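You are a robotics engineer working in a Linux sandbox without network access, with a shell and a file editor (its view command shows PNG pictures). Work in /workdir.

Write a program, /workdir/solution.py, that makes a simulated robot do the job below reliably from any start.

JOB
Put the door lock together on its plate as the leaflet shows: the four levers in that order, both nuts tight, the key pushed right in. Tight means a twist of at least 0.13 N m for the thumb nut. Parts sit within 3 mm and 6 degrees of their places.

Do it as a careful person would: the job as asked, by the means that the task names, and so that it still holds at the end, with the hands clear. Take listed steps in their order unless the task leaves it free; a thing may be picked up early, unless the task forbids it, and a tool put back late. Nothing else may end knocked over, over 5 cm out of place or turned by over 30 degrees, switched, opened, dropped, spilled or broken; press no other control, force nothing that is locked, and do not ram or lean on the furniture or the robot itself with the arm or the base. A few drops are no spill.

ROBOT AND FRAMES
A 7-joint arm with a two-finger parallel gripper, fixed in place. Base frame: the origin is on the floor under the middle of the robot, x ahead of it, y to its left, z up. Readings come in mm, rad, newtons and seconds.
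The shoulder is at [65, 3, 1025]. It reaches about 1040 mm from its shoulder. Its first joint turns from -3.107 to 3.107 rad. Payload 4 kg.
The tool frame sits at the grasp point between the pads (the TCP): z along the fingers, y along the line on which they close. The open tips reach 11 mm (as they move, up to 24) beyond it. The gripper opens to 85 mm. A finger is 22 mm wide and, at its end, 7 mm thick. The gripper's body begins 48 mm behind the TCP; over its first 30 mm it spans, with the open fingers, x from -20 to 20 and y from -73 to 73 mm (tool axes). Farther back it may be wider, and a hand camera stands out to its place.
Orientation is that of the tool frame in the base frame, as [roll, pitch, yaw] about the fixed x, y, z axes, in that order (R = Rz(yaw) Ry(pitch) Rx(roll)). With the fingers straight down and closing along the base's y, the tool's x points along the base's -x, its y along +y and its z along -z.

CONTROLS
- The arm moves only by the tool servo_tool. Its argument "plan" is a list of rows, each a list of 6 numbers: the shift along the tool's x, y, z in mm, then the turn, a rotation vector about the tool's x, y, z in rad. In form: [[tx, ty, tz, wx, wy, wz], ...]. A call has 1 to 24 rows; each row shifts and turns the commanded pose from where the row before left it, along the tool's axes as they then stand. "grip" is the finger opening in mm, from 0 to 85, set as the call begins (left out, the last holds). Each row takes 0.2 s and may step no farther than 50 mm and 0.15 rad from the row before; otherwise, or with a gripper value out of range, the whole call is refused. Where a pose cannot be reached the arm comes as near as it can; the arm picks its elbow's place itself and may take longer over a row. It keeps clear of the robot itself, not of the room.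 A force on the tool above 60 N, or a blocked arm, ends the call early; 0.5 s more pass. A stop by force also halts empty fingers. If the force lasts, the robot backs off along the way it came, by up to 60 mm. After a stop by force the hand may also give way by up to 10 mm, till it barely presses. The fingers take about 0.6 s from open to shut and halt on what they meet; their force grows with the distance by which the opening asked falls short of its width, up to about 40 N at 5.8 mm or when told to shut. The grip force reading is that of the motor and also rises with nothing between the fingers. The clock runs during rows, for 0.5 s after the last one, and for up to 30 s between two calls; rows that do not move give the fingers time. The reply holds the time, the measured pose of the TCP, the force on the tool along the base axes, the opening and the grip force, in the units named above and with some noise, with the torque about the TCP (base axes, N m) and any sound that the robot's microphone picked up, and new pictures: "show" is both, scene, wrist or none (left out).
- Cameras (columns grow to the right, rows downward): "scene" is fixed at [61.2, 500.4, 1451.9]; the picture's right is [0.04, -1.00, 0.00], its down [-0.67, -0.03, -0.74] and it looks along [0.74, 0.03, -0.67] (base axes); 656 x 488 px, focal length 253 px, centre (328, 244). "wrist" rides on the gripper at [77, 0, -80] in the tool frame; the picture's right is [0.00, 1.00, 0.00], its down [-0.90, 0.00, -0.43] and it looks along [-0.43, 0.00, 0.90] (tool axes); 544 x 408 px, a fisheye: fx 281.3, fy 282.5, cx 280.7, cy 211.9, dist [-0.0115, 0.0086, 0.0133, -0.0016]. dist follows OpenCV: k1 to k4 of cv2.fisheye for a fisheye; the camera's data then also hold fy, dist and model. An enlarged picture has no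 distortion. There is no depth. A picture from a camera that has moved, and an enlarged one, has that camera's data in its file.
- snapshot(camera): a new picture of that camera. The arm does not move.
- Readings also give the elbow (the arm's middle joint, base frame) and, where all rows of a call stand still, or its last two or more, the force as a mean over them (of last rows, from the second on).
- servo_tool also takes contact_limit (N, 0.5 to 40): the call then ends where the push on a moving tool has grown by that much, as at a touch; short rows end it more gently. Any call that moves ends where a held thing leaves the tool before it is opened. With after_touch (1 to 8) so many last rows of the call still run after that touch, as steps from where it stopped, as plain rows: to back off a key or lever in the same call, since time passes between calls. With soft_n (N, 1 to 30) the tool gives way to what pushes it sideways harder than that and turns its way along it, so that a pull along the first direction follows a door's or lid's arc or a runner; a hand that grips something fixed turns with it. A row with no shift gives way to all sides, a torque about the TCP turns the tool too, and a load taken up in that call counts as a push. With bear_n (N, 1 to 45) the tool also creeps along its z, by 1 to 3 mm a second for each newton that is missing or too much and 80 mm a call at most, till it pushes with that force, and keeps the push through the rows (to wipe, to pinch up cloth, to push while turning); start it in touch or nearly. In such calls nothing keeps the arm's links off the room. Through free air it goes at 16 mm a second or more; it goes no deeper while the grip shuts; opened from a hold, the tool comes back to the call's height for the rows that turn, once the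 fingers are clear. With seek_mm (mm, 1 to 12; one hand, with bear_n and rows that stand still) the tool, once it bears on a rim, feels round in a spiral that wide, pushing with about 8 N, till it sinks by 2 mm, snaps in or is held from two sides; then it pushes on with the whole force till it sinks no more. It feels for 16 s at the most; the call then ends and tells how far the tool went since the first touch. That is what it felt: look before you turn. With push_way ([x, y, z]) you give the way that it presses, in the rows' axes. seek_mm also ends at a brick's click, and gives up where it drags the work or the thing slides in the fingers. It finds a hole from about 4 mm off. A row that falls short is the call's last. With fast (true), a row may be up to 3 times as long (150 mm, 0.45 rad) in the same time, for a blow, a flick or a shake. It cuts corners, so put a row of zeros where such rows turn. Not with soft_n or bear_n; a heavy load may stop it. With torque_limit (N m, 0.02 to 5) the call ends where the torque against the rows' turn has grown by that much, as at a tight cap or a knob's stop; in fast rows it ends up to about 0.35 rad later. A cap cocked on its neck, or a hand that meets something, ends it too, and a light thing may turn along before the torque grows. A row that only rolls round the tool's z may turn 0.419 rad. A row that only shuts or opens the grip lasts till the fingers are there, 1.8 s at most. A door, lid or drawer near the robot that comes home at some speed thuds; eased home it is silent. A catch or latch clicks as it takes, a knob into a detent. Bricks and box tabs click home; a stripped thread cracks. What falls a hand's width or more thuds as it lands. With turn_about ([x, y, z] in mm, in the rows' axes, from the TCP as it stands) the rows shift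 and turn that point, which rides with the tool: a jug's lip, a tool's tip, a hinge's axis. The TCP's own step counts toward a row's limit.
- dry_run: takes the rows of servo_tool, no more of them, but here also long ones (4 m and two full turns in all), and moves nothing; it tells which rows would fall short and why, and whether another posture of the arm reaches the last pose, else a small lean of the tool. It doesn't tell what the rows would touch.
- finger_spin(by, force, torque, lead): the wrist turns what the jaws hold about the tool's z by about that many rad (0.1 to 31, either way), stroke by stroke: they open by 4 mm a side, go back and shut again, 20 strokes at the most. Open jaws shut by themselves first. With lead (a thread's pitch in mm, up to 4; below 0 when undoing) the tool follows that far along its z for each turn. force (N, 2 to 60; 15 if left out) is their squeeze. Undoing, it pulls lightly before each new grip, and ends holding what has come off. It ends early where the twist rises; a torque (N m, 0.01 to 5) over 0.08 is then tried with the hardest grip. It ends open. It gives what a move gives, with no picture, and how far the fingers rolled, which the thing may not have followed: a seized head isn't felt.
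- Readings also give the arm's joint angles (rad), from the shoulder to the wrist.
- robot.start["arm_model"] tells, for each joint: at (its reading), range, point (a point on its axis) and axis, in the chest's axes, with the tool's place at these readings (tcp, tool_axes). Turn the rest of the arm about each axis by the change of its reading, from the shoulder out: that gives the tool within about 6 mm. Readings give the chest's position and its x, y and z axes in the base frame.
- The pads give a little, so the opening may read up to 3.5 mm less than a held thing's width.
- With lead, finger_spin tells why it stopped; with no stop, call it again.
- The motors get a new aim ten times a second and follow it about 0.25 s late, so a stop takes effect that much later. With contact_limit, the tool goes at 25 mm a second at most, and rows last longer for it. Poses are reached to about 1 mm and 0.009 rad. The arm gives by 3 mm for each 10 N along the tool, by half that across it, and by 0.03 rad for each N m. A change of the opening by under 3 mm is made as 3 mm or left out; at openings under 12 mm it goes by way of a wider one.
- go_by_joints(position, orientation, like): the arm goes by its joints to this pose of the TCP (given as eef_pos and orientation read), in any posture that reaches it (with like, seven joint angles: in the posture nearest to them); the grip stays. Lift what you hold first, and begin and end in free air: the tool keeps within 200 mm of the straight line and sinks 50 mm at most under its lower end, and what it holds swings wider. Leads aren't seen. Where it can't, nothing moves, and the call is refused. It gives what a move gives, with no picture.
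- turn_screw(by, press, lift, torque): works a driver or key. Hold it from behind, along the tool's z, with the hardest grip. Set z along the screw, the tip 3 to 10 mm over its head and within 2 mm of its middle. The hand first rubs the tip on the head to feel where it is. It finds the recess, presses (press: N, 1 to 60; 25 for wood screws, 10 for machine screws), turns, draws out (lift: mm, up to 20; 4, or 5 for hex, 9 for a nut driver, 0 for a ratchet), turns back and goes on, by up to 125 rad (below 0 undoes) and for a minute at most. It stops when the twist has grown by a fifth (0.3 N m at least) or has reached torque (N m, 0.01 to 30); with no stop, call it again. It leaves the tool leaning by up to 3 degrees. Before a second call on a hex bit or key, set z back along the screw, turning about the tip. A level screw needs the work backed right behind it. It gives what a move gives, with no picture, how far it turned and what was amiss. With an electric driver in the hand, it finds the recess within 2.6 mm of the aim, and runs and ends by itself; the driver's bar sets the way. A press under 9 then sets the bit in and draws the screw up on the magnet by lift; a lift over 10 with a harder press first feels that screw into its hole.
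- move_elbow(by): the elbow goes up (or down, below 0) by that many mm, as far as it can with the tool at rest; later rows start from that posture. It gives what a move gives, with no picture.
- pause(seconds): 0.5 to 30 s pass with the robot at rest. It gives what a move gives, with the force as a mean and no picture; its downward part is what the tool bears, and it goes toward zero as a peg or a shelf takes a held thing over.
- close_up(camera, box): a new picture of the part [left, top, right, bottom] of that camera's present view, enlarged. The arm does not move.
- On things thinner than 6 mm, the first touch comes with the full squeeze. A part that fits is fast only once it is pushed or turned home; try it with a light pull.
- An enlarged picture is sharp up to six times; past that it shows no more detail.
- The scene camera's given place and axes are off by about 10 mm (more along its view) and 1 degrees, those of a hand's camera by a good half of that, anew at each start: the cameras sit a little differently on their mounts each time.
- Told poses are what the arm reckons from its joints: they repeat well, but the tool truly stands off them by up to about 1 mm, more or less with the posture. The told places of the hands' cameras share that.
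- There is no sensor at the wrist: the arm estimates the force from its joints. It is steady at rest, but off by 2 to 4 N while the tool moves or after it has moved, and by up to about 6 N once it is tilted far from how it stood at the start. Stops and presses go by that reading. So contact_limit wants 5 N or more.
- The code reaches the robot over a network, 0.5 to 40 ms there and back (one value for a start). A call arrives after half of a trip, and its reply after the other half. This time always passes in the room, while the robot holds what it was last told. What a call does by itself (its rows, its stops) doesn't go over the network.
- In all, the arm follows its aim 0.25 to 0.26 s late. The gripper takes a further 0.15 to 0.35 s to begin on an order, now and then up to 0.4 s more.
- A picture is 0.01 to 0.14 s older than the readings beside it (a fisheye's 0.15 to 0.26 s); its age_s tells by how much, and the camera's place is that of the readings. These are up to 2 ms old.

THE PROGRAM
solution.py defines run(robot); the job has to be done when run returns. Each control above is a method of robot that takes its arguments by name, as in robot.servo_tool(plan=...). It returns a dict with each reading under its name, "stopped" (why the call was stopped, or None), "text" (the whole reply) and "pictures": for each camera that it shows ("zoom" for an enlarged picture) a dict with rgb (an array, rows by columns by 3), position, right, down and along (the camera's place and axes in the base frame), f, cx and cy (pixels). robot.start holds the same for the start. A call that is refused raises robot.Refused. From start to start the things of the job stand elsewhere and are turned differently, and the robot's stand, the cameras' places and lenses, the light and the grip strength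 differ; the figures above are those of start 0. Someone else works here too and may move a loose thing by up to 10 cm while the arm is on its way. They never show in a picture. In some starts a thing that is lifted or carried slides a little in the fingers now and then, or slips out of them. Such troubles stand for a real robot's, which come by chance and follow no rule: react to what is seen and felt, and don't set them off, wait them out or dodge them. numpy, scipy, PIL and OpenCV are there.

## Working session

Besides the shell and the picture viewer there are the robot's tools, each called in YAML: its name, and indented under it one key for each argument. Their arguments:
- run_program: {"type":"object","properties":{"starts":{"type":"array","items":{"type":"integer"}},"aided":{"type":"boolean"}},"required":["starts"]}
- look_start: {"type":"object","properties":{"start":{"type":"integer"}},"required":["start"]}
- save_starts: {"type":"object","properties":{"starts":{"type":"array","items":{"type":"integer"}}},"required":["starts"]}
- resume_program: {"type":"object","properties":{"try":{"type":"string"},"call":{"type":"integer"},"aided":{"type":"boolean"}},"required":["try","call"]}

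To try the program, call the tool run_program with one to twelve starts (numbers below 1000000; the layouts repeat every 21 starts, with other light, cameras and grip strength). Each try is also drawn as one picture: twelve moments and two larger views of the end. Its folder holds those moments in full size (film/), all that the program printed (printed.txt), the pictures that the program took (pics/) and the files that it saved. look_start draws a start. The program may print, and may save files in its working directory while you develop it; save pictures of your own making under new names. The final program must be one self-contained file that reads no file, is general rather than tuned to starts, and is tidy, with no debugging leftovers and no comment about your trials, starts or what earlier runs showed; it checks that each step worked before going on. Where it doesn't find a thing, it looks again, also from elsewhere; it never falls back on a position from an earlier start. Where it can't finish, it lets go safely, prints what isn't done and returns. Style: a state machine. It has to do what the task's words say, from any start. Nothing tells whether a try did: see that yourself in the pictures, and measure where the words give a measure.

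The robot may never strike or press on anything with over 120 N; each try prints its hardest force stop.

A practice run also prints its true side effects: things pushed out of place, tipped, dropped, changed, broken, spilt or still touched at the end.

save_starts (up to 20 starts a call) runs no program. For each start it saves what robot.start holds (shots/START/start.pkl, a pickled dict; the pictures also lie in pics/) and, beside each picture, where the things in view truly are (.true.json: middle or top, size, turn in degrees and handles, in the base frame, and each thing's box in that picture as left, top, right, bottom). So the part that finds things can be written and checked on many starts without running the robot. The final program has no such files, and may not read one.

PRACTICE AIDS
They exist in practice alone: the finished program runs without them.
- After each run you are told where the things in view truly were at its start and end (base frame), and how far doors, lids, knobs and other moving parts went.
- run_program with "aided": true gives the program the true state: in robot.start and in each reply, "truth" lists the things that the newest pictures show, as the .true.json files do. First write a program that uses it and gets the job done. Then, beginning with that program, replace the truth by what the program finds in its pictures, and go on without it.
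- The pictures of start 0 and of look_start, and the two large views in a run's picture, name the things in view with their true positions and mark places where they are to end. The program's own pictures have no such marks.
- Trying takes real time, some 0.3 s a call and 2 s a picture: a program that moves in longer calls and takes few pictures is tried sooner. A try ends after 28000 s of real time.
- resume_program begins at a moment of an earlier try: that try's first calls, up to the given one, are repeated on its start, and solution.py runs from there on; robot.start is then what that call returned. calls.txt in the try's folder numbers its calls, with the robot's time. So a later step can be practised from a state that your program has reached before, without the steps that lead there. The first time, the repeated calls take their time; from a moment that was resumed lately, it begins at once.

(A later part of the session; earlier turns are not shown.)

```bash
cd /workdir && cat src/g_job.py
```

```text
# ------------------------------------------------------------------------------------------- the job

PLATE_HEIGHT = 763
PATIENCE = 16
FAIR_GRASP = 7
NUDGES = ((0, 0), (0, 0), (0.6, 0), (-0.6, 0), (0, 0.6), (0, -0.6))
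NUT_TORQUES = (0.2, 0.2, 0.18, 0.16, 0.15, 0.15)


class State(enum.Enum):
    FIND_PLATE = enum.auto()
    CALIBRATE = enum.auto()
    SURVEY = enum.auto()
    HUNT = enum.auto()
    LOCATE = enum.auto()
    DRAG = enum.auto()
    PICK = enum.auto()
    SET_DOWN = enum.auto()
    ALIGN = enum.auto()
    INSERT = enum.auto()
    TIGHTEN = enum.auto()
    PRESS = enum.auto()
    RELEASE = enum.auto()
    CHECK = enum.auto()
    RECOVER = enum.auto()
    FINISH = enum.auto()
    DONE = enum.auto()


class Job:
    """The state machine; each state is a method that returns the next state."""

    def __init__(self, robot):
        self.robot, self.arm = robot, Arm(robot)
        self.bench = Bench(self.arm)
        self.part = self.plan = self.width = self.seat = self.lift = self.plate = None
        self.doubted, self.traces, self.secured, self.undone = np.zeros(3), [], False, []
        self.visits = collections.Counter()

    def run(self, state=State.FIND_PLATE):
        while state is not State.DONE:
            self.visits[state] += 1
            if self.visits[state] > PATIENCE:
                state = State.FINISH
            note('STATE', state.name, self)
            try:
                state = getattr(self, state.name.lower())()
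            except (Trouble, self.robot.Refused) as trouble:
                print(f'{state.name.lower()}: {trouble}')
                state = State.RECOVER

    @property
    def step(self):
        return STEPS[len(self.bench.built)]

    # The plate and the camera

    def find_plate(self):
        arm = self.arm
        first = arm.bearing(arm.pose[:3, 3])
        if arm.contorted():
            arm.unwind()
        for bearing in (0, 45, -45, 90, -90):
            arm.raise_elbow()
            arm.rest()
            goal = arm.lookout(first + bearing)
            arm.follow(line(arm.pose, goal, 30, arm.turn_to(goal)))
            overview = arm.snapshot()
            for _, pose in (found for error in (0, -20, 20) for found in plate_candidates(overview, PLATE_HEIGHT + error)):
                if pose[:3, 1] @ (pose[:3, 3] - arm.shoulder) < 0:
                    pose = pose @ turn('z', 180)
                pose = pose @ shift(x=6)
                picture = arm.close_up(PLATE.boxes.at(pose).grown(30).corners())
                match, pose = best_of(picture.search(PLATE, [pose @ turn('z', a) for a in np.arange(-6, 7, 1.5)], 18))
                if match > 0.55:
                    ray = pose[:3, 3] - picture.camera[:3, 3]
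                    self.bench.settle_on(shift(*(ray * (PLATE_HEIGHT - pose[2, 3]) / ray[2])) @ pose)
                    return State.CALIBRATE
        raise Trouble('the plate is not to be seen')

    def calibrate(self):
        """Finds the plate's pose and the camera's mount together, from views all round."""
        arm, bench = self.arm, self.bench
        pictures, offsets, share = [], [], 0.0
        for yaw, front, side, distance in ((90, 5, 0, 250), (110, 28, 0, 210), (180, 5, 15, 200), (180, 5, -25, 190),
                                           (0, 5, 25, 190), (0, 5, -15, 200)):
            for outward in (0, 8, 16, 24):
                pose = bench.lock @ turn('x', front + outward) @ turn('y', side) @ turn('z', yaw) @ DOWN
                pose = pose @ shift(*(distance * unit(np.array([0.2, 0, -1])) - arm.mount[:3, 3]))
                if arm.at_ease(pose) and bench.clearance(pose, bench.body(), bench.obstacles()) > 15:
                    break
            else:
                continue
            bench.travel(pose)
            pictures.append(arm.close_up(PLATE.boxes.at(bench.lock).corners()))
            offsets.append(arm.offset)
            lock, arm.mount, share = fit_mount(pictures, bench.lock, arm.mount)
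            bench.settle_on(shift(*lock[:3, 3]) @ turn('z', heading(lock)))
        note('calibrated', len(pictures), share, bench.lock[:3, 3], untwist(inverse(arm.told_mount) @ arm.mount)[:3])
        if len(pictures) < 3 or share < max(0.8 - 0.05 * self.visits[State.CALIBRATE], 0.55):
            raise Trouble('the pictures of the plate do not agree')
        arm.true_up(pictures, offsets)
        note('told', arm.told_mount[:3, 3], arm.offset)
        return State.SURVEY

    # Finding and taking a part

    def survey(self):
        bench = self.bench
        for x in (290, 170, 50, -70, -185):
            pose = bench.viewpoint(carry(bench.lock, np.array([x, -50, BENCH])), (-0.05, 0.05), 300, (0, 180, 30, 150, 90))
            if pose is not None:
                bench.travel(pose)
                if x == 290 and bench.wanted(KEY) > len(bench.things(KEY)):
                    bench.examine(KEY, [bench.lock @ shift(*KEY_BLOCK)])
                bench.scan()
        return State.LOCATE

    def hunt(self):
        """Looks for a part that fell or is missing: in its seat, where it was taken from, and then all over the bench."""
        bench, kind, seat = self.bench, self.step.kind, self.bench.lock @ self.step.seat
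        last = np.r_[carry((self.traces or [seat])[-1], kind.middle)[:2], bench.level]
        for pose in [seat] + self.traces[-2:-1]:
            if np.linalg.norm((carry(pose, kind.middle) - last)[:2]) < 40 and bench.confirm(kind, pose):
                return State.LOCATE
        places = [carry(bench.lock, np.array([x, y, BENCH])) for x in range(-180, 301, 120) for y in (-130, 45)]
        places.sort(key=lambda place: np.linalg.norm(place - last))
        for sight, place in itertools.product(((0.05, 0.05), (0.3, 0.35), (-0.3, 0.35)), [last] + places):
            pose = bench.viewpoint(place, sight, 280)
            if pose is not None:
                bench.travel(pose)
                bench.search(kind, last)
                if not bench.missing(kind):
                    break
        return State.LOCATE if bench.things(kind) else State.FINISH

    def locate(self):
        bench, kind = self.bench, self.step.kind
        if not bench.things(kind):
            print(f'locate: the {kind.name} is not to be seen')
            return State.HUNT if self.visits[State.SURVEY] else State.SURVEY
        seat = (bench.lock @ self.step.seat)[:3, 3]
        part = self.part = min(bench.things(kind), key=lambda thing: np.linalg.norm(thing.middle - seat))
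        part.fallen |= self.visits[State.HUNT] > 0
        place = np.r_[part.middle[:2], part.boxes.corners()[:, 2].min()]
        found = bench.measure(part, [] if kind is KEY else kind.guesses(place, heading(part.pose)))
        self.traces.append(part.pose)
        if found and self.is_done(part):
            return self.next_step(part)
        if not found:
            print(f'locate: the {kind.name} is no longer in its place')
        bench.scan()
        if part not in bench.loose:
            return State.HUNT if part.fallen else State.LOCATE
        cost, *self.plan = self.choose_grasp(part)
        level = abs(part.boxes.corners()[:, 2].max() - bench.level - kind.size[2]) < 0.5
        awkward = cost == np.inf or cost > FAIR_GRASP and (level or not part.fallen)
        drag = self.choose_drag(part, cost) if awkward and kind.is_flat and self.visits[State.DRAG] < 5 else None
        if not drag and cost == np.inf:
            raise Trouble(f'the {kind.name} cannot be reached')
        self.plan = drag or self.plan
        note('plan', cost, bool(drag))
        return State.DRAG if drag else State.PICK

    def room_at(self, tool, width, obstacles):
        """The cost and the opening with which the hand can come to this pose and close, or None."""
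        if any(self.arm.joints_for(tool @ shift(z=-back)) is None for back in (0, 55)):
            return None
        room = None
        for cost, play, margin, behind in ((12, 2.5, 0.8, 0.5), (3, 2.5, 0.8, 3), (1, 4, 2, 3), (0, 6, 3, 3)):
            opening = min(85, max(width + 2 * play, 14))
            hand = padded_hand(opening, width, margin, behind=behind)
            if any(hand.at(tool @ shift(z=-back)).gap(obstacles, 1) <= 0 for back in (0, 25, 55)):
                break
            room = cost + 3 * (not self.arm.at_ease(tool)), opening
        return room

    def seating(self, held, width, seats=None, margin=0.8):
        """How a part held like this can go in: (cost, seat in the lock's frame, height to let go at), or None."""
        bench, step = self.bench, self.step
        if angle_between(held[:3, 2], -UP) > (6 if step.kind is NUT else 60):
            return None
        hand, obstacles = open_hand(width, margin, margin), bench.obstacles(self.part)
        yaws = [90 + yaw - swivel(inverse(held)) for yaw in EVERY_WAY] if step.kind.is_round else [0]
        for lift, seat in itertools.product(np.arange(*step.lifts, 0.7), seats or [step.seat @ turn('z', yaw) for yaw in yaws]):
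            tools = [bench.lock @ raised(seat, height) @ inverse(held) for height in (lift, step.hover)]
            if all(bench.clearance(tool, hand, obstacles) > 0 for tool in tools):
                return lift / 5, seat, lift
        return None

    def sequel(self, part, grasp):
        """The cost of what follows a grasp: the part goes straight in, or has to be put down once, or twice."""
        kind, held, detour = part.kind, inverse(grasp.pose), 8 + 8 * part.fallen + 6 * self.visits[State.SET_DOWN]
        seating = self.seating(held, grasp.width)
        if seating:
            return seating[0]
        for rank, (rest, limit) in enumerate(kind.rests):
            costs = [cost for cost, _, _ in kind.releases(held, grasp.width, rest, limit)]
            if costs:
                return (1 + 2 * rank) * detour + min(costs)
        return np.inf

    def choose_grasp(self, part):
        """The best grasp, with its cost and its opening."""
        obstacles, best = self.bench.obstacles(part), (np.inf, None, None)
        for grasp in part.kind.grasps:
            tool = part.pose @ grasp.pose
            lean = np.degrees(np.arccos(np.clip(-tool[2, 2], -1, 1)))
            room = lean < 62 and grasp.cost + lean / 30 < best[0] and self.room_at(tool, grasp.width, obstacles)
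            if room and grasp.cost + lean / 30 + room[0] < best[0]:
                cost = grasp.cost + lean / 30 + room[0] + self.sequel(part, grasp)
                best = min(best, (cost, grasp, room[1]), key=lambda item: item[0])
        return best

    def pressing(self, point, obstacles):
        """Tool poses that set a corner of the shut fingertips on a point, the most upright first."""
        poses = []
        for side, lean, yaw in itertools.product((0, -45, 45, -90, 90), (12, -12, 20, 25, 30, 35, 40), (-90, 90)):
            pose = turn('z', heading(self.bench.lock) + side) @ turn('x', lean) @ turn('z', yaw) @ DOWN
            corners = carry(pose, np.array([[side, 0, finger_reach(0)] for side in (-11, 11)]))
            poses.append(shift(*(point - corners[corners[:, 2].argmin()])) @ pose)
        return [pose for pose in poses if all(self.bench.clearance(raised(pose, height), SHUT_HAND, obstacles) > 0 for height in (0, 25))]

    def slides(self, pose, point, supports):
        """The ways on which the part, pressed at this point, can slide over its floor, each with how awkward it and its end are."""
        lock, obstacles, floor = self.bench.lock, self.bench.obstacles(self.part), supports.floors(point[None])[0]
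        walls, limits = obstacles.part(obstacles.tops > floor + 1), np.array(BENCH_TOP) + (30, 0)
        least, begin = min(self.part.kind.shape.boxes.at(pose).gap(walls), 2), carry(inverse(lock) @ pose, self.part.kind.middle)[:2]
        seen, queue, worthwhile = set(), [(0.0, ((0, 0),))] * int(least > -1), 10.0
        while queue and queue[0][0] < worthwhile:
            effort, cells = heapq.heappop(queue)
            if cells[-1] in seen:
                continue
            seen.add(cells[-1])
            way, (x, y) = np.array(cells) @ lock[:3, :2].T, cells[-1]
            moved = Thing(self.part.kind, shift(*way[-1]) @ pose)
            place, room = carry(inverse(lock), moved.middle)[:2], moved.boxes.gap(walls, 15)
            beyond, at_first = (np.abs(spot - np.clip(spot, *limits.T)).sum() for spot in (place, begin))
            if room >= least and beyond < at_first + 0.1 and abs(supports.floors(point + way[-1:])[0] - floor) < 1:
                score = effort + (max(place[1] - 15, 0) + 15 - room) / 5 + beyond
                worthwhile = min(worthwhile, score + 2)
                yield score, way
                for dx, dy in itertools.product((-6, 0, 6), repeat=2):
                    heapq.heappush(queue, (effort + np.hypot(dx, dy) * (2 - room / 15) / 100, cells + ((x + dx, y + dy),)))

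    def choose_drag(self, part, cost):
        """How to slide a part to where it is easier to take: the tool's pose on it and the shifts on the way, or None."""
        bench, obstacles, face, pose = self.bench, self.bench.obstacles(part), part.boxes.part([0]), part.pose
        half, normal = face.halves[0, 2], pose[:3, 2] * np.sign(pose[2, 2])
        supports = bench.fixed.grown((-2.5, 6, 0))
        points = face.centres + (np.mgrid[-1:1:41j, -1:1:11j, :1].reshape(3, -1).T * (face.halves - 2.5)) @ face.axes[0].T
        floors = np.maximum(supports.floors(points), bench.level)
        floor = floors[points[:, 2] - half - floors < 5].max(initial=0)
        uphill = -normal * (1, 1, 0)
        aim = part.middle + (60 * uphill if angle_between(normal, UP) > 15 else -5 * bench.lock[:3, 1])
        point = min(points[abs(floors - floor) < 1], key=lambda point: np.linalg.norm(point - aim), default=aim)
        flat = shift(*point[:2], floor + half) @ swing(normal, UP) @ shift(*-point) @ pose
        tools = self.pressing(np.r_[point[:2], floor + 2 * half], obstacles)
        slides = list(self.slides(flat, point, supports))
        best, tried = (min(cost, 60) - 1, None), []
        for score, way in sorted(slides, key=lambda slide: slide[0]):
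            if score - slides[0][0] > best[0] - 2 or len(tried) == 24:
                break
            if np.linalg.norm(way[-1]) >= 18 and all(np.linalg.norm(way[-1] - end) > 20 for end in tried):
                tried.append(way[-1])
                tool = next((tool for tool in tools if all(bench.clearance(shift(*move) @ tool, SHUT_HAND, obstacles) > 0 for move in way)), None)
                if tool is not None:
                    part.pose = shift(*way[-1]) @ flat
                    best = min(best, (min(self.choose_grasp(part)[0], 60) + score - slides[0][0], (tool, way)), key=lambda item: item[0])
        part.pose = pose
        return best[1]

    def still_there(self):
        """A last look at the part from close by; a poor one is overruled once the part was found in the same place again."""
        share, pose = self.bench.look_at(self.part)
        middle = self.part.middle
< truncated lines 277-296 >
... in way[1:]], contact_limit=30)
        note('dragged', stopped, arm.reply['contact_force'])
        self.part.pose = shift(*((arm.pose - tool)[:3, 3] * (1, 1, 0))) @ self.part.pose
        arm.move(raised(arm.pose, 25), 4)
        return State.LOCATE

    def pick(self):
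        """Takes the part; fingertips that have no room to spare below go right down onto what it lies on."""
        arm, bench, part, (grasp, opening) = self.arm, self.bench, self.part, self.plan
        note('grasp', bench.show(bench.lock @ grasp.pose), grasp.width, opening)
        arm.grip(opening)
        bench.travel(part.pose @ grasp.pose @ shift(z=-55))
        arm.move(part.pose @ grasp.pose @ shift(z=-30), 8)
        if not self.still_there():
            return State.LOCATE
        goal = part.pose @ grasp.pose
        if arm.move(goal, 4, contact_limit=12) and np.linalg.norm(arm.pose[:3, 3] - goal[:3, 3]) > 2:
            raise Trouble('the fingers met something')
        arm.settle(goal)
        if fingers(opening, grasp.width).at(raised(goal, -1.5)).gap(bench.obstacles(part)) < 0:
            arm.move(raised(arm.pose, -1.3), 1)
        note('at grasp', untwist(inverse(goal) @ arm.pose), arm.reply['contact_force'])
        arm.grip(grasp.width - 9 if grasp.width > 22 else 0)
        note('gripped', arm.opening, arm.reply['grip_force'], arm.reply['contact_force'])
        self.width = grasp.width
        bench.loose.remove(part)
        bench.carried = Thing(part.kind, part.kind.squeezed(inverse(arm.pose) @ part.pose))
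        bench.mirages, arm.missed, self.secured = [], [], False
        self.check_grip()
        spin = heading(part.pose) - heading(bench.lock)
        self.plate, self.seat = bench.lock, self.step.seat @ turn('z', spin * part.kind.is_round)
        across, up = self.misfit(0)
        if part.kind is NUT and across < 2.5 and -2 < up < 8 and angle_between(arm.pose[:3, 2], -UP) < 6:
            return State.TIGHTEN
        if part.kind is KEY and bench.in_keyhole(part.pose) and self.seating(bench.carried.pose, self.width):
            arm.move(self.tool_for(max((inverse(bench.lock @ self.seat) @ part.pose)[2, 3], 0) + 1), 1, contact_limit=15)
            return State.PRESS
        lift = next((height for height in (12, 20, 28, 36) if part.boxes.at(shift(z=height)).gap(bench.obstacles()) > 3), 44)
        stopped = arm.move(raised(arm.pose, lift), 4, contact_limit=25)
        self.check_grip()
        if stopped:
            raise Trouble(f'the {part.kind.name} does not come up')
        return State.ALIGN

    def holding(self):
        return self.bench.carried is not None and max(self.width - 4.5, 1.5) < self.arm.opening < self.width + 2.5

    def check_grip(self):
        if not self.holding():
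            raise Trouble(f'the {self.step.kind.name} is not in the fingers')

    def free_spots(self, kind, rest, lean):
        """Places to put a part down on, the nearest first; for a lever the rack comes before the bare bench."""
        bench, obstacles, margin = self.bench, self.bench.obstacles(), 12 + lean / 12
        room = kind.shape.boxes.at(kind.laid(rest, 0.5 * UP))
        room = sum((room.at(shift(x, y)) for x, y in circle(0, 0, margin)[::3]), room)
        racks = [shift(-180, y, BENCH + 8) for y in range(-110, 40, 10) if kind in LEVERS and lean <= 45]
        places = [shift(x, y, BENCH) for x in range(-120, 300, 20) for y in range(-180, 40, 20)]
        for spots, yaws in ((racks, (0, 180)), (places, range(0, 360, 45))):
            spots.sort(key=lambda spot: np.linalg.norm((bench.lock @ spot - self.arm.pose)[:3, 3]))
            poses = (bench.lock @ spot @ turn('z', yaw) for spot in spots for yaw in yaws)
            yield from (pose for pose in poses if room.at(pose).gap(obstacles, 1) > 0)

    def choose_spot(self):
        """Where and how to put the held part down so that it is easiest to take again: the tool's pose and the part."""
        bench, carried = self.bench, self.bench.carried
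        kind, hand, obstacles = carried.kind, open_hand(self.width, 2, 0.5), bench.obstacles()
        for rest, limit in kind.rests:
            for _, lean, tool in sorted(kind.releases(carried.pose, self.width, rest, limit), key=lambda item: item[0]):
                spots = (spot for spot in self.free_spots(kind, rest, lean)
                         if all(bench.clearance(raised(spot @ tool, height), hand, obstacles) > 0 for height in (0, 20)))
                options, fallen = [], lean > 15 or rest is not UPRIGHT
                for spot in itertools.islice(spots, 12):
                    part = Thing(kind, spot @ kind.laid(rest, np.zeros(3)), fallen=fallen)
                    options.append((-self.choose_grasp(part)[0], spot @ tool, part))
                    if options[-1][0] > -FAIR_GRASP:
                        break
                if options:
                    note('spot', bench.show(best_of(options)[2].pose), lean, bench.show(best_of(options)[1]), [round(o[0], 1) for o in options])
                    return best_of(options)[1:]
        raise Trouble(f'there is no room to put the {kind.name} down')

    def set_down(self):
        """Puts the part down where it can be taken again in a better way."""
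        made_out = self.measure_held()
        tool, part = self.choose_spot()
        self.bench.travel(raised(tool, 20))
        self.arm.move(tool, 2, contact_limit=6)
        self.let_go()
        self.traces.append(part.pose)
        if part.fallen or not made_out:
            return State.HUNT
        self.bench.loose.append(part)
        return State.LOCATE

    def let_go(self):
        self.arm.grip(slack(self.width))
        self.bench.carried = None
        self.arm.move(self.arm.pose @ shift(z=-45), 6)

    # Putting a part in

    def measure_held(self):
        """Finds the part's pose in the fingers, where it may have slid; says whether it could be made out."""
        arm, carried = self.arm, self.bench.carried
        arm.rest()
        self.check_grip()
        picture = arm.close_up(carried.boxes.at(arm.pose).grown(12).corners())
        pinch = arm.pose @ shift(z=finger_reach(self.width) - 4)
        rolls = (0,) if carried.kind is not KEY else (0, 7, -7, 14, -14) if self.width > 20 else (0, 180)
        share, seen = best_of(fit_held(carried.kind.shape, picture, arm.pose @ carried.pose @ turn('z', roll), pinch, self.bench.blockers())
                              for roll in rolls)
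        note('held', share, untwist(inverse(pinch) @ seen @ inverse(arm.pose @ carried.pose) @ pinch) * (1, 1, 1, 57, 57, 57), truth(carried.kind, seen))
        keep('held', carried.kind, [picture], seen)
        made_out = share > GOOD_FIT + 0.25 * carried.kind.is_round
        if made_out:
            carried.pose = inverse(arm.pose) @ seen
        return made_out

    def measure_lock(self):
        """The lock's pose as it shows from here, since the told pose of the tool is a little off in each posture.

        The cover has some play, so the key is aimed by the cover and all else by the plate.
        """
        arm, bench = self.arm, self.bench
        shape = COVER.shape if self.step.kind is KEY else PLATE
        picture = arm.close_up(PLATE.boxes.part(slice(1, None)).at(bench.lock).corners())
        others = [thing.boxes for thing in bench.built if thing.kind.shape is not shape]
        blockers = sum(others, bench.carried.boxes.at(arm.pose)).grown(1)
        pose, share = fit_pose(shape, [picture], bench.lock, (1, 1, 0.3, 0.05, 0.05, 0.2), (1.5, 1, 0.6, 0.5), blockers)
        note('plate', share, untwist(inverse(bench.lock) @ pose) * (1, 1, 1, 57, 57, 57))
        keep('plate', COVER if self.step.kind is KEY else None, [picture], pose)
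        return pose if share > 0.5 else bench.lock

    def tool_for(self, height):
        """The tool's pose that holds the part this high over its seat."""
        return self.plate @ raised(self.seat, height) @ inverse(self.bench.carried.pose)

    def misfit(self, height):
        """How far the held part is from where it should be at this height over its seat: across and up."""
        return self.step.kind.misfit(self.arm.pose @ self.bench.carried.pose, self.plate @ raised(self.seat, height))

    def align(self):
        arm, bench = self.arm, self.bench
        self.plate = bench.lock
        for attempt in range(4):
            held = bench.carried.pose
            seating = attempt and self.seating(held, self.width, [self.seat], 0.5) or self.seating(held, self.width)
            if seating is None:
                return State.SET_DOWN
            _, self.seat, self.lift = seating
            error = untwist(inverse(arm.pose) @ self.tool_for(self.step.hover))
            if attempt and np.linalg.norm(error[:3]) < 3 and np.linalg.norm(error[3:]) < 0.04:
                return State.INSERT
            bench.travel(self.tool_for(self.step.hover))
            if not self.measure_held():
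                raise Trouble(f'the {self.step.kind.name} cannot be made out in the fingers')
            self.plate = self.measure_lock()
        raise Trouble(f'the {self.step.name} does not come to rest in the fingers')

    def insert(self):
        arm, step = self.arm, self.step
        self.plate = self.plate @ shift(*NUDGES[(self.visits[State.INSERT] - 1) % len(NUDGES)])
        arm.settle(self.tool_for(step.hover))
        goal = self.tool_for(self.lift)
        stopped = arm.move(goal, 2, contact_limit=7)
        if step.kind is not KEY:
            self.measure_held()
        across, up = self.misfit(self.lift)
        note('inserted', stopped, self.lift, untwist(inverse(goal) @ arm.pose)[:3], arm.reply['contact_force'], 'misfit', across, up)
        if across > 3 or up > {NUT: 4.5, KEY: 12}.get(step.kind, 3.5):
            raise Trouble(f'the {step.name} does not go in')
        return {NUT: State.TIGHTEN, KEY: State.PRESS}.get(step.kind, State.RELEASE)

    def spin(self, angle, force, torque):
        """Turns the nut on; gives the reason if the turning stopped."""
        reply = self.arm.note(self.robot.finger_spin(by=angle, force=force, torque=torque, lead=1.0))
        note('spin', angle, torque, reply['eef_pos'], reply['joint angles'][6], reply['fingers rolled'], reply['strokes'])
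        return reply['stopped'] or ''

    def tighten(self):
        """Runs the nut down its stud, then takes it afresh and proves the twist."""
        grasp = self.tool_for(0)
        self.bench.carried = None
        any(self.spin(31, 15, 0.17) for _ in range(4))
        self.arm.settle(grasp)
        self.secured = any('rose to the torque' in self.spin(2, 30, torque) for torque in NUT_TORQUES)
        return State.RELEASE

    def press(self):
        """Pushes the key down onto the plate, leaning a trace toward its bit so that it does not rock when it is let go."""
        self.seat = self.step.seat @ turn('x', 0.6)
        self.arm.move(self.tool_for(-7), 1, contact_limit=20)
        self.arm.rest()
        self.check_grip()
        note('press', self.misfit(0)[1], self.arm.reply['contact_force'])
        if self.misfit(0)[1] > 2.5:
            raise Trouble('the key does not go right in')
        self.secured = True
        return State.RELEASE

    def release(self):
        self.let_go()
        return State.CHECK

    def check(self):
        """Looks from two sides whether the part sits in its place."""
        seat = self.bench.lock @ self.step.seat
        part = self.bench.confirm(self.step.kind, seat)
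        if part and self.is_done(part):
            return self.next_step(part)
        print(f'check: the {self.step.name} does not sit right')
        self.traces = [seat]
        if part is None:
            return State.HUNT
        part.fallen = True
        return State.LOCATE

    def is_done(self, part):
        """Whether the part sits in its place and is secured there.

        A nut is left alone after three tries at that, and the key may use more of its play the more often it was set.
        """
        kind, seat = part.kind, self.bench.lock @ self.step.seat
        if kind is KEY:
            bow = (inverse(seat @ BOW) @ part.pose @ BOW)[:3, 3]
            note('bow', bow, heading(part.pose) - heading(seat), self.secured)
            upright = np.hypot(*bow[:2]) < min(2 + 0.4 * self.visits[State.PRESS], 5.5)
            return self.secured and upright and -4 < bow[2] < 1.2 and abs(wrap(heading(part.pose) - heading(seat))) < 5
        across, up = kind.misfit(part.pose, seat)
        note('check', self.step.name, across, up, self.secured)
        return across < 2.8 and abs(up) < 2 and (kind is not NUT or self.secured or self.visits[State.TIGHTEN] >= 3)

    def next_step(self, part):
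        bench, step = self.bench, self.step
        self.undone += [f'the twist of the {step.name}'] * (step.kind is NUT and not self.secured)
        bench.loose.remove(part)
        bench.built.append(Thing(step.kind, bench.lock @ step.seat, np.inf))
        bench.mirages, self.traces, self.secured = [], [], False
        self.visits.clear()
        return State.LOCATE if len(bench.built) < len(STEPS) else State.FINISH

    def recover(self):
        """Backs off after a trouble; a part that is no longer held is looked for again."""
        arm, bench = self.arm, self.bench
        if self.visits[State.CALIBRATE] and not self.visits[State.SURVEY] or bench.lock is None:
            return State.FIND_PLATE
        arm.rest()
        if self.holding():
            height = (inverse(bench.lock @ self.step.seat) @ arm.pose @ bench.carried.pose)[2, 3]
            arm.move(raised(arm.pose, np.clip(self.step.hover - height, 0, 40)), 4, contact_limit=20)
            return State.ALIGN if self.visits[State.RECOVER] % 3 or self.step.kind is KEY else State.SET_DOWN
        if bench.carried:
            self.traces.append(arm.pose @ bench.carried.pose)
            arm.grip(slack(arm.opening) if arm.opening > 1.5 else 0)
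        if self.part:
            self.part.fallen = True
        bench.carried = None
        arm.move(arm.pose @ shift(z=-45), 6)
        return State.HUNT if bench.missing(self.step.kind) else State.LOCATE

    def finish(self):
        """Puts down what is still held, takes the hand clear and tells what is left undone."""
        arm, bench = self.arm, self.bench
        with contextlib.suppress(Trouble, self.robot.Refused):
            if self.holding():
                self.set_down()
        with contextlib.suppress(Trouble, self.robot.Refused):
            if self.holding():
                arm.move(raised(arm.pose, bench.level - arm.pose[2, 3]), 4, contact_limit=6)
                self.let_go()
            if bench.lock is not None:
                bench.travel(arm.lookout(arm.bearing(bench.lock[:3, 3])))
        undone = self.undone + [step.name for step in STEPS[len(bench.built):]]
        print('Not done: ' + ', '.join(undone) if undone else 'The lock is assembled.')
        return State.DONE


def run(robot):
    Job(robot).run()
```

run_program:
  starts: [76,77,78,79,80,81,82,84,85,86,87,88]
  aided: true

```text
start 76: the program ran to its end; ended at 1446 s after 568 calls; force stops 0; side effects: none; picture: runs/058_start76/film.png
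truly, at the start (base frame, mm): lock bolt middle [248.0, 332.0, 746.0], turned 122.0 degrees; brass lever middle [344.0, 520.0, 749.0], turned -48.0 degrees; blued lever middle [287.0, 394.0, 747.0], turned -40.0 degrees; copper lever middle [435.0, 552.0, 747.0], turned -38.0 degrees; black lever middle [294.0, 466.0, 749.0], turned -45.0 degrees; spacer sleeve middle [535.0, 174.0, 751.0], turned -46.0 degrees; spacer sleeve middle [378.0, 358.0, 751.0], turned 89.0 degrees; lock cover middle [630.0, 277.0, 752.0], turned 10.0 degrees; door key middle [592.0, 133.0, 775.0], turned -45.0 degrees; thumb nut middle [460.0, 243.0, 748.0], turned 9.0 degrees; thumb nut middle [452.0, 135.0, 748.0], turned 173.0 degrees; leaflet middle [602.0, 517.0, 995.0], turned -45.0 degrees; green drawer middle [698.0, 73.0, 784.0], turned -45.0 degrees; teal drawer middle [776.0, 151.0, 784.0], turned -45.0 degrees
truly, at the end (base frame, mm): lock bolt middle [485.0, 381.0, 769.0], turned -45.0 degrees; lock cover middle [466.0, 381.0, 776.0], turned -45.0 degrees; door key middle [457.0, 372.0, 796.0], turned -45.0 degrees; thumb nut middle [426.0, 403.0, 796.0], turned 115.0 degrees; thumb nut middle [488.0, 341.0, 796.0], turned -81.0 degrees; leaflet middle [602.0, 517.0, 995.0], turned -45.0 degrees
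The lock is assembled.

start 77: the program ran to its end; ended at 1527 s after 583 calls; force stops 0; side effects: none; picture: runs/058_start77/film.png
truly, at the start (base frame, mm): lock bolt middle [427.0, 355.0, 754.0], turned -13.0 degrees; brass lever middle [420.0, 561.0, 749.0], turned -45.0 degrees; blued lever middle [340.0, 442.0, 747.0], turned -52.0 degrees; copper lever middle [498.0, 601.0, 747.0], turned -35.0 degrees; black lever middle [360.0, 554.0, 749.0], turned -50.0 degrees; spacer sleeve middle [582.0, 230.0, 751.0], turned 87.0 degrees; spacer sleeve middle [514.0, 265.0, 751.0], turned 27.0 degrees; lock cover middle [670.0, 383.0, 752.0], turned -114.0 degrees; door key middle [663.0, 203.0, 775.0], turned -45.0 degrees; thumb nut middle [625.0, 271.0, 748.0], turned -168.0 degrees; thumb nut middle [612.0, 134.0, 748.0], turned -24.0 degrees; knurled nut middle [113.0, 587.0, 749.0], turned 135.0 degrees; knurled nut middle [152.0, 626.0, 749.0], turned 135.0 degrees; brass cap middle [194.0, 668.0, 746.0], turned 135.0 degrees; knurled nut middle [71.0, 629.0, 749.0], turned 135.0 degrees; knurled nut middle [110.0, 668.0, 749.0], turned 135.0 degrees
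truly, at the end (base frame, mm): lock bolt middle [555.0, 452.0, 769.0], turned -45.0 degrees; blued lever middle [541.0, 464.0, 771.0], turned -45.0 degrees; lock cover middle [538.0, 453.0, 776.0], turned -45.0 degrees; door key middle [527.0, 443.0, 796.0], turned -46.0 degrees; thumb nut middle [496.0, 474.0, 796.0], turned -61.0 degrees; thumb nut middle [559.0, 412.0, 796.0], turned 80.0 degrees
The lock is assembled.

start 78: the program ran to its end; ended at 1627 s after 612 calls; force stops 0; side effects: none; picture: runs/058_start78/film.png
truly, at the start (base frame, mm): lock bolt middle [676.0, 152.0, 746.0], turned 17.0 degrees; brass lever middle [704.0, 221.0, 749.0], turned -90.0 degrees; blued lever middle [573.0, 180.0, 748.0], turned -88.0 degrees; copper lever middle [773.0, 176.0, 747.0], turned -78.0 degrees; black lever middle [653.0, 239.0, 749.0], turned -93.0 degrees; spacer sleeve middle [786.0, -201.0, 751.0], turned 74.0 degrees; spacer sleeve middle [801.0, 2.0, 751.0], turned 103.0 degrees; lock cover middle [548.0, -6.0, 753.0], turned 166.0 degrees; door key middle [613.0, -225.0, 775.0], turned -90.0 degrees; thumb nut middle [655.0, -118.0, 748.0], turned -158.0 degrees; thumb nut middle [518.0, -159.0, 748.0], turned 97.0 degrees
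truly, at the end (base frame, mm): lock bolt middle [713.0, 26.0, 769.0], turned -90.0 degrees; lock cover middle [700.0, 41.0, 776.0], turned -91.0 degrees; door key middle [686.0, 41.0, 796.0], turned -90.0 degrees; thumb nut middle [686.0, 84.0, 796.0], turned -47.0 degrees; thumb nut middle [686.0, -4.0, 796.0], turned -151.0 degrees
The lock is assembled.

start 79: the program ran to its end; ended at 1479 s after 567 calls; force stops 0; side effects: none; picture: runs/058_start79/film.png
truly, at the start (base frame, mm): lock bolt middle [430.0, 301.0, 754.0], turned -164.0 degrees; brass lever middle [361.0, 534.0, 749.0], turned -43.0 degrees; blued lever middle [289.0, 431.0, 749.0], turned -46.0 degrees; copper lever middle [429.0, 575.0, 749.0], turned -46.0 degrees; black lever middle [338.0, 480.0, 749.0], turned -46.0 degrees; spacer sleeve middle [552.0, 184.0, 751.0], turned -177.0 degrees; spacer sleeve middle [534.0, 515.0, 751.0], turned -102.0 degrees; lock cover middle [640.0, 329.0, 752.0], turned 45.0 degrees; door key middle [628.0, 168.0, 775.0], turned -45.0 degrees; thumb nut middle [497.0, 254.0, 748.0], turned -173.0 degrees; thumb nut middle [463.0, 204.0, 748.0], turned -68.0 degrees; green drawer middle [733.0, 108.0, 784.0], turned -45.0 degrees
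truly, at the end (base frame, mm): lock bolt middle [521.0, 417.0, 769.0], turned -45.0 degrees; lock cover middle [502.0, 417.0, 776.0], turned -46.0 degrees; door key middle [493.0, 406.0, 797.0], turned -45.0 degrees; thumb nut middle [461.0, 438.0, 796.0], turned -68.0 degrees; thumb nut middle [523.0, 376.0, 796.0], turned 40.0 degrees
The lock is assembled.

start 80: the program ran to its end; ended at 1542 s after 600 calls; force stops 0; side effects: none; picture: runs/058_start80/film.png
truly, at the start (base frame, mm): lock bolt middle [337.0, 319.0, 753.0], turned 155.0 degrees; brass lever middle [354.0, 522.0, 749.0], turned -42.0 degrees; blued lever middle [240.0, 403.0, 747.0], turned -37.0 degrees; copper lever middle [380.0, 571.0, 749.0], turned -45.0 degrees; black lever middle [309.0, 473.0, 749.0], turned -44.0 degrees; spacer sleeve middle [319.0, 259.0, 751.0], turned -146.0 degrees; spacer sleeve middle [534.0, 274.0, 751.0], turned -137.0 degrees; lock cover middle [680.0, 264.0, 752.0], turned -55.0 degrees; door key middle [592.0, 133.0, 775.0], turned -45.0 degrees; thumb nut middle [398.0, 185.0, 748.0], turned -92.0 degrees; thumb nut middle [465.0, 177.0, 748.0], turned -48.0 degrees; leaflet middle [602.0, 517.0, 995.0], turned -45.0 degrees
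truly, at the end (base frame, mm): lock bolt middle [485.0, 381.0, 769.0], turned -46.0 degrees; lock cover middle [466.0, 382.0, 776.0], turned -45.0 degrees; door key middle [456.0, 372.0, 796.0], turned -45.0 degrees; thumb nut middle [426.0, 403.0, 796.0], turned 8.0 degrees; thumb nut middle [488.0, 341.0, 796.0], turned 64.0 degrees; leaflet middle [602.0, 517.0, 995.0], turned -45.0 degrees
insert: the key does not go in
The lock is assembled.

start 81: the program ran to its end; ended at 1635 s after 610 calls; force stops 0; side effects: none; picture: runs/058_start81/film.png
truly, at the start (base frame, mm): lock bolt middle [215.0, 377.0, 746.0], turned 114.0 degrees; brass lever middle [342.0, 512.0, 749.0], turned -45.0 degrees; blued lever middle [256.0, 426.0, 749.0], turned -45.0 degrees; copper lever middle [405.0, 570.0, 748.0], turned -50.0 degrees; black lever middle [298.0, 465.0, 749.0], turned -51.0 degrees; spacer sleeve middle [496.0, 249.0, 751.0], turned -99.0 degrees; spacer sleeve middle [500.0, 177.0, 751.0], turned 96.0 degrees; lock cover middle [688.0, 216.0, 752.0], turned 52.0 degrees; door key middle [592.0, 133.0, 775.0], turned -45.0 degrees; thumb nut middle [437.0, 206.0, 748.0], turned 23.0 degrees; thumb nut middle [504.0, 108.0, 748.0], turned 124.0 degrees; knurled nut middle [42.0, 516.0, 749.0], turned 135.0 degrees; knurled nut middle [81.0, 555.0, 749.0], turned 135.0 degrees; brass cap middle [124.0, 598.0, 746.0], turned 135.0 degrees; knurled nut middle [0.0, 559.0, 749.0], turned 135.0 degrees; knurled nut middle [39.0, 598.0, 749.0], turned 135.0 degrees
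truly, at the end (base frame, mm): lock bolt middle [486.0, 381.0, 769.0], turned -45.0 degrees; lock cover middle [466.0, 382.0, 776.0], turned -46.0 degrees; door key middle [456.0, 372.0, 796.0], turned -45.0 degrees; thumb nut middle [426.0, 403.0, 796.0], turned 134.0 degrees; thumb nut middle [488.0, 341.0, 796.0], turned -127.0 degrees; leaflet middle [599.0, 519.0, 995.0], turned -45.0 degrees
the bolt seems to have moved
locate: the bolt is no longer in its place
insert: the key does not go in
The lock is assembled.

start 82: the program ran to its end; ended at 1452 s after 572 calls; force stops 0; side effects: none; picture: runs/058_start82/film.png
truly, at the start (base frame, mm): lock bolt middle [234.0, 488.0, 746.0], turned -66.0 degrees; brass lever middle [359.0, 648.0, 749.0], turned -44.0 degrees; blued lever middle [266.0, 575.0, 749.0], turned -48.0 degrees; copper lever middle [439.0, 681.0, 747.0], turned -51.0 degrees; black lever middle [305.0, 616.0, 749.0], turned -47.0 degrees; spacer sleeve middle [545.0, 437.0, 751.0], turned -8.0 degrees; spacer sleeve middle [382.0, 437.0, 753.0], turned -83.0 degrees; lock cover middle [608.0, 373.0, 752.0], turned 162.0 degrees; door key middle [592.0, 274.0, 775.0], turned -45.0 degrees; thumb nut middle [465.0, 410.0, 748.0], turned 169.0 degrees; thumb nut middle [321.0, 393.0, 748.0], turned -119.0 degrees
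truly, at the end (base frame, mm): lock bolt middle [485.0, 523.0, 769.0], turned -45.0 degrees; lock cover middle [467.0, 524.0, 776.0], turned -45.0 degrees; door key middle [455.0, 513.0, 796.0], turned -45.0 degrees; thumb nut middle [426.0, 544.0, 796.0], turned -43.0 degrees; thumb nut middle [488.0, 482.0, 796.0], turned -13.0 degrees
the key seems to have moved
check: the key does not sit right
The lock is assembled.

start 84: the program ran to its end; ended at 1606 s after 627 calls; force stops 0; side effects: none; picture: runs/058_start84/film.png
truly, at the start (base frame, mm): lock bolt middle [299.0, 403.0, 746.0], turned 16.0 degrees; brass lever middle [377.0, 548.0, 749.0], turned -45.0 degrees; blued lever middle [276.0, 453.0, 749.0], turned -50.0 degrees; copper lever middle [448.0, 591.0, 749.0], turned -49.0 degrees; black lever middle [343.0, 510.0, 749.0], turned -41.0 degrees; spacer sleeve middle [338.0, 341.0, 751.0], turned 68.0 degrees; spacer sleeve middle [434.0, 316.0, 753.0], turned -1.0 degrees; lock cover middle [678.0, 290.0, 752.0], turned -131.0 degrees; door key middle [628.0, 168.0, 775.0], turned -45.0 degrees; thumb nut middle [431.0, 243.0, 748.0], turned 147.0 degrees; thumb nut middle [544.0, 201.0, 748.0], turned 33.0 degrees; leaflet middle [638.0, 553.0, 995.0], turned -45.0 degrees; knurled nut middle [78.0, 552.0, 749.0], turned 135.0 degrees; knurled nut middle [117.0, 590.0, 749.0], turned 135.0 degrees; brass cap middle [159.0, 633.0, 746.0], turned 135.0 degrees
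truly, at the end (base frame, mm): lock bolt middle [520.0, 416.0, 769.0], turned -45.0 degrees; blued lever middle [505.0, 429.0, 771.0], turned -45.0 degrees; lock cover middle [502.0, 417.0, 776.0], turned -45.0 degrees; door key middle [491.0, 407.0, 796.0], turned -45.0 degrees; thumb nut middle [461.0, 438.0, 796.0], turned -106.0 degrees; thumb nut middle [523.0, 376.0, 796.0], turned 138.0 degrees
insert: the left nut does not go in
The lock is assembled.

start 85: the program ran to its end; ended at 1391 s after 584 calls; force stops 0; side effects: none; picture: runs/058_start85/film.png
truly, at the start (base frame, mm): lock bolt middle [284.0, 483.0, 746.0], turned 137.0 degrees; brass lever middle [363.0, 607.0, 749.0], turned -39.0 degrees; blued lever middle [291.0, 532.0, 749.0], turned -45.0 degrees; copper lever middle [461.0, 636.0, 747.0], turned -70.0 degrees; black lever middle [328.0, 571.0, 749.0], turned -37.0 degrees; spacer sleeve middle [643.0, 138.0, 751.0], turned -48.0 degrees; spacer sleeve middle [526.0, 331.0, 751.0], turned -134.0 degrees; lock cover middle [648.0, 353.0, 752.0], turned -19.0 degrees; door key middle [628.0, 239.0, 775.0], turned -45.0 degrees; thumb nut middle [482.0, 348.0, 748.0], turned -18.0 degrees; thumb nut middle [578.0, 278.0, 748.0], turned -97.0 degrees; leaflet middle [638.0, 623.0, 995.0], turned -45.0 degrees
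truly, at the end (base frame, mm): lock bolt middle [521.0, 487.0, 769.0], turned -45.0 degrees; lock cover middle [502.0, 488.0, 776.0], turned -45.0 degrees; door key middle [492.0, 477.0, 796.0], turned -45.0 degrees; thumb nut middle [461.0, 509.0, 796.0], turned 85.0 degrees; thumb nut middle [523.0, 447.0, 796.0], turned 6.0 degrees
align: stopped in row 8: the held thing left the tool; the commanded pose is now the measured one
check: the key does not sit right
The lock is assembled.

start 86: the program ran to its end; ended at 1511 s after 588 calls; force stops 0; side effects: none; picture: runs/058_start86/film.png
truly, at the start (base frame, mm): lock bolt middle [315.0, 501.0, 757.0], turned 4.0 degrees; brass lever middle [306.0, 661.0, 749.0], turned -44.0 degrees; blued lever middle [210.0, 575.0, 747.0], turned -53.0 degrees; copper lever middle [363.0, 737.0, 749.0], turned -51.0 degrees; black lever middle [256.0, 634.0, 749.0], turned -49.0 degrees; spacer sleeve middle [639.0, 379.0, 751.0], turned 168.0 degrees; spacer sleeve middle [451.0, 640.0, 751.0], turned 18.0 degrees; lock cover middle [578.0, 471.0, 752.0], turned 8.0 degrees; door key middle [557.0, 309.0, 775.0], turned -45.0 degrees; thumb nut middle [476.0, 388.0, 748.0], turned -4.0 degrees; thumb nut middle [370.0, 355.0, 748.0], turned -132.0 degrees; green drawer middle [663.0, 250.0, 784.0], turned -45.0 degrees; leaflet middle [567.0, 694.0, 995.0], turned -45.0 degrees
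truly, at the end (base frame, mm): lock bolt middle [450.0, 558.0, 769.0], turned -45.0 degrees; lock cover middle [431.0, 558.0, 776.0], turned -45.0 degrees; door key middle [422.0, 548.0, 796.0], turned -45.0 degrees; thumb nut middle [390.0, 580.0, 796.0], turned 106.0 degrees; thumb nut middle [453.0, 518.0, 796.0], turned -20.0 degrees
The lock is assembled.

start 87: the program ran to its end; ended at 1680 s after 612 calls; force stops 0; side effects: none; picture: runs/058_start87/film.png
truly, at the start (base frame, mm): lock bolt middle [501.0, 491.0, 746.0], turned -137.0 degrees; brass lever middle [441.0, 543.0, 749.0], turned -48.0 degrees; blued lever middle [384.0, 432.0, 748.0], turned -42.0 degrees; copper lever middle [478.0, 575.0, 749.0], turned -45.0 degrees; black lever middle [405.0, 505.0, 749.0], turned -45.0 degrees; spacer sleeve middle [665.0, 467.0, 751.0], turned 91.0 degrees; spacer sleeve middle [583.0, 538.0, 751.0], turned -170.0 degrees; lock cover middle [732.0, 315.0, 752.0], turned 14.0 degrees; door key middle [698.0, 168.0, 775.0], turned -45.0 degrees; thumb nut middle [544.0, 253.0, 748.0], turned 59.0 degrees; thumb nut middle [608.0, 266.0, 748.0], turned -93.0 degrees
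truly, at the end (base frame, mm): lock bolt middle [592.0, 417.0, 769.0], turned -45.0 degrees; blued lever middle [575.0, 429.0, 771.0], turned -45.0 degrees; lock cover middle [572.0, 417.0, 776.0], turned -46.0 degrees; door key middle [563.0, 407.0, 796.0], turned -45.0 degrees; thumb nut middle [532.0, 438.0, 796.0], turned 171.0 degrees; thumb nut middle [594.0, 376.0, 796.0], turned 18.0 degrees
the cover seems to have moved
locate: the cover is no longer in its place
The lock is assembled.

start 88: the program ran to its end; ended at 1930 s after 725 calls; force stops 0; side effects: none; picture: runs/058_start88/film.png
truly, at the start (base frame, mm): lock bolt middle [465.0, 287.0, 746.0], turned -108.0 degrees; brass lever middle [386.0, 560.0, 749.0], turned -49.0 degrees; blued lever middle [331.0, 439.0, 747.0], turned -51.0 degrees; copper lever middle [429.0, 617.0, 750.0], turned -53.0 degrees; black lever middle [365.0, 485.0, 748.0], turned -38.0 degrees; spacer sleeve middle [365.0, 290.0, 751.0], turned 30.0 degrees; spacer sleeve middle [543.0, 507.0, 751.0], turned -108.0 degrees; lock cover middle [649.0, 319.0, 752.0], turned 46.0 degrees; door key middle [628.0, 168.0, 775.0], turned -45.0 degrees; thumb nut middle [529.0, 173.0, 748.0], turned 141.0 degrees; thumb nut middle [529.0, 108.0, 748.0], turned -108.0 degrees; knurled nut middle [78.0, 552.0, 749.0], turned 135.0 degrees; knurled nut middle [117.0, 590.0, 749.0], turned 135.0 degrees; brass cap middle [159.0, 633.0, 746.0], turned 135.0 degrees; knurled nut middle [35.0, 594.0, 749.0], turned 135.0 degrees; knurled nut middle [74.0, 633.0, 749.0], turned 135.0 degrees
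truly, at the end (base frame, mm): lock bolt middle [520.0, 416.0, 769.0], turned -45.0 degrees; blued lever middle [504.0, 429.0, 771.0], turned -45.0 degrees; lock cover middle [501.0, 418.0, 776.0], turned -45.0 degrees; door key middle [491.0, 408.0, 796.0], turned -47.0 degrees; thumb nut middle [461.0, 438.0, 796.0], turned -110.0 degrees; thumb nut middle [523.0, 376.0, 796.0], turned -1.0 degrees
align: stopped in row 11: the held thing left the tool; the commanded pose is now the measured one
The lock is assembled.
```

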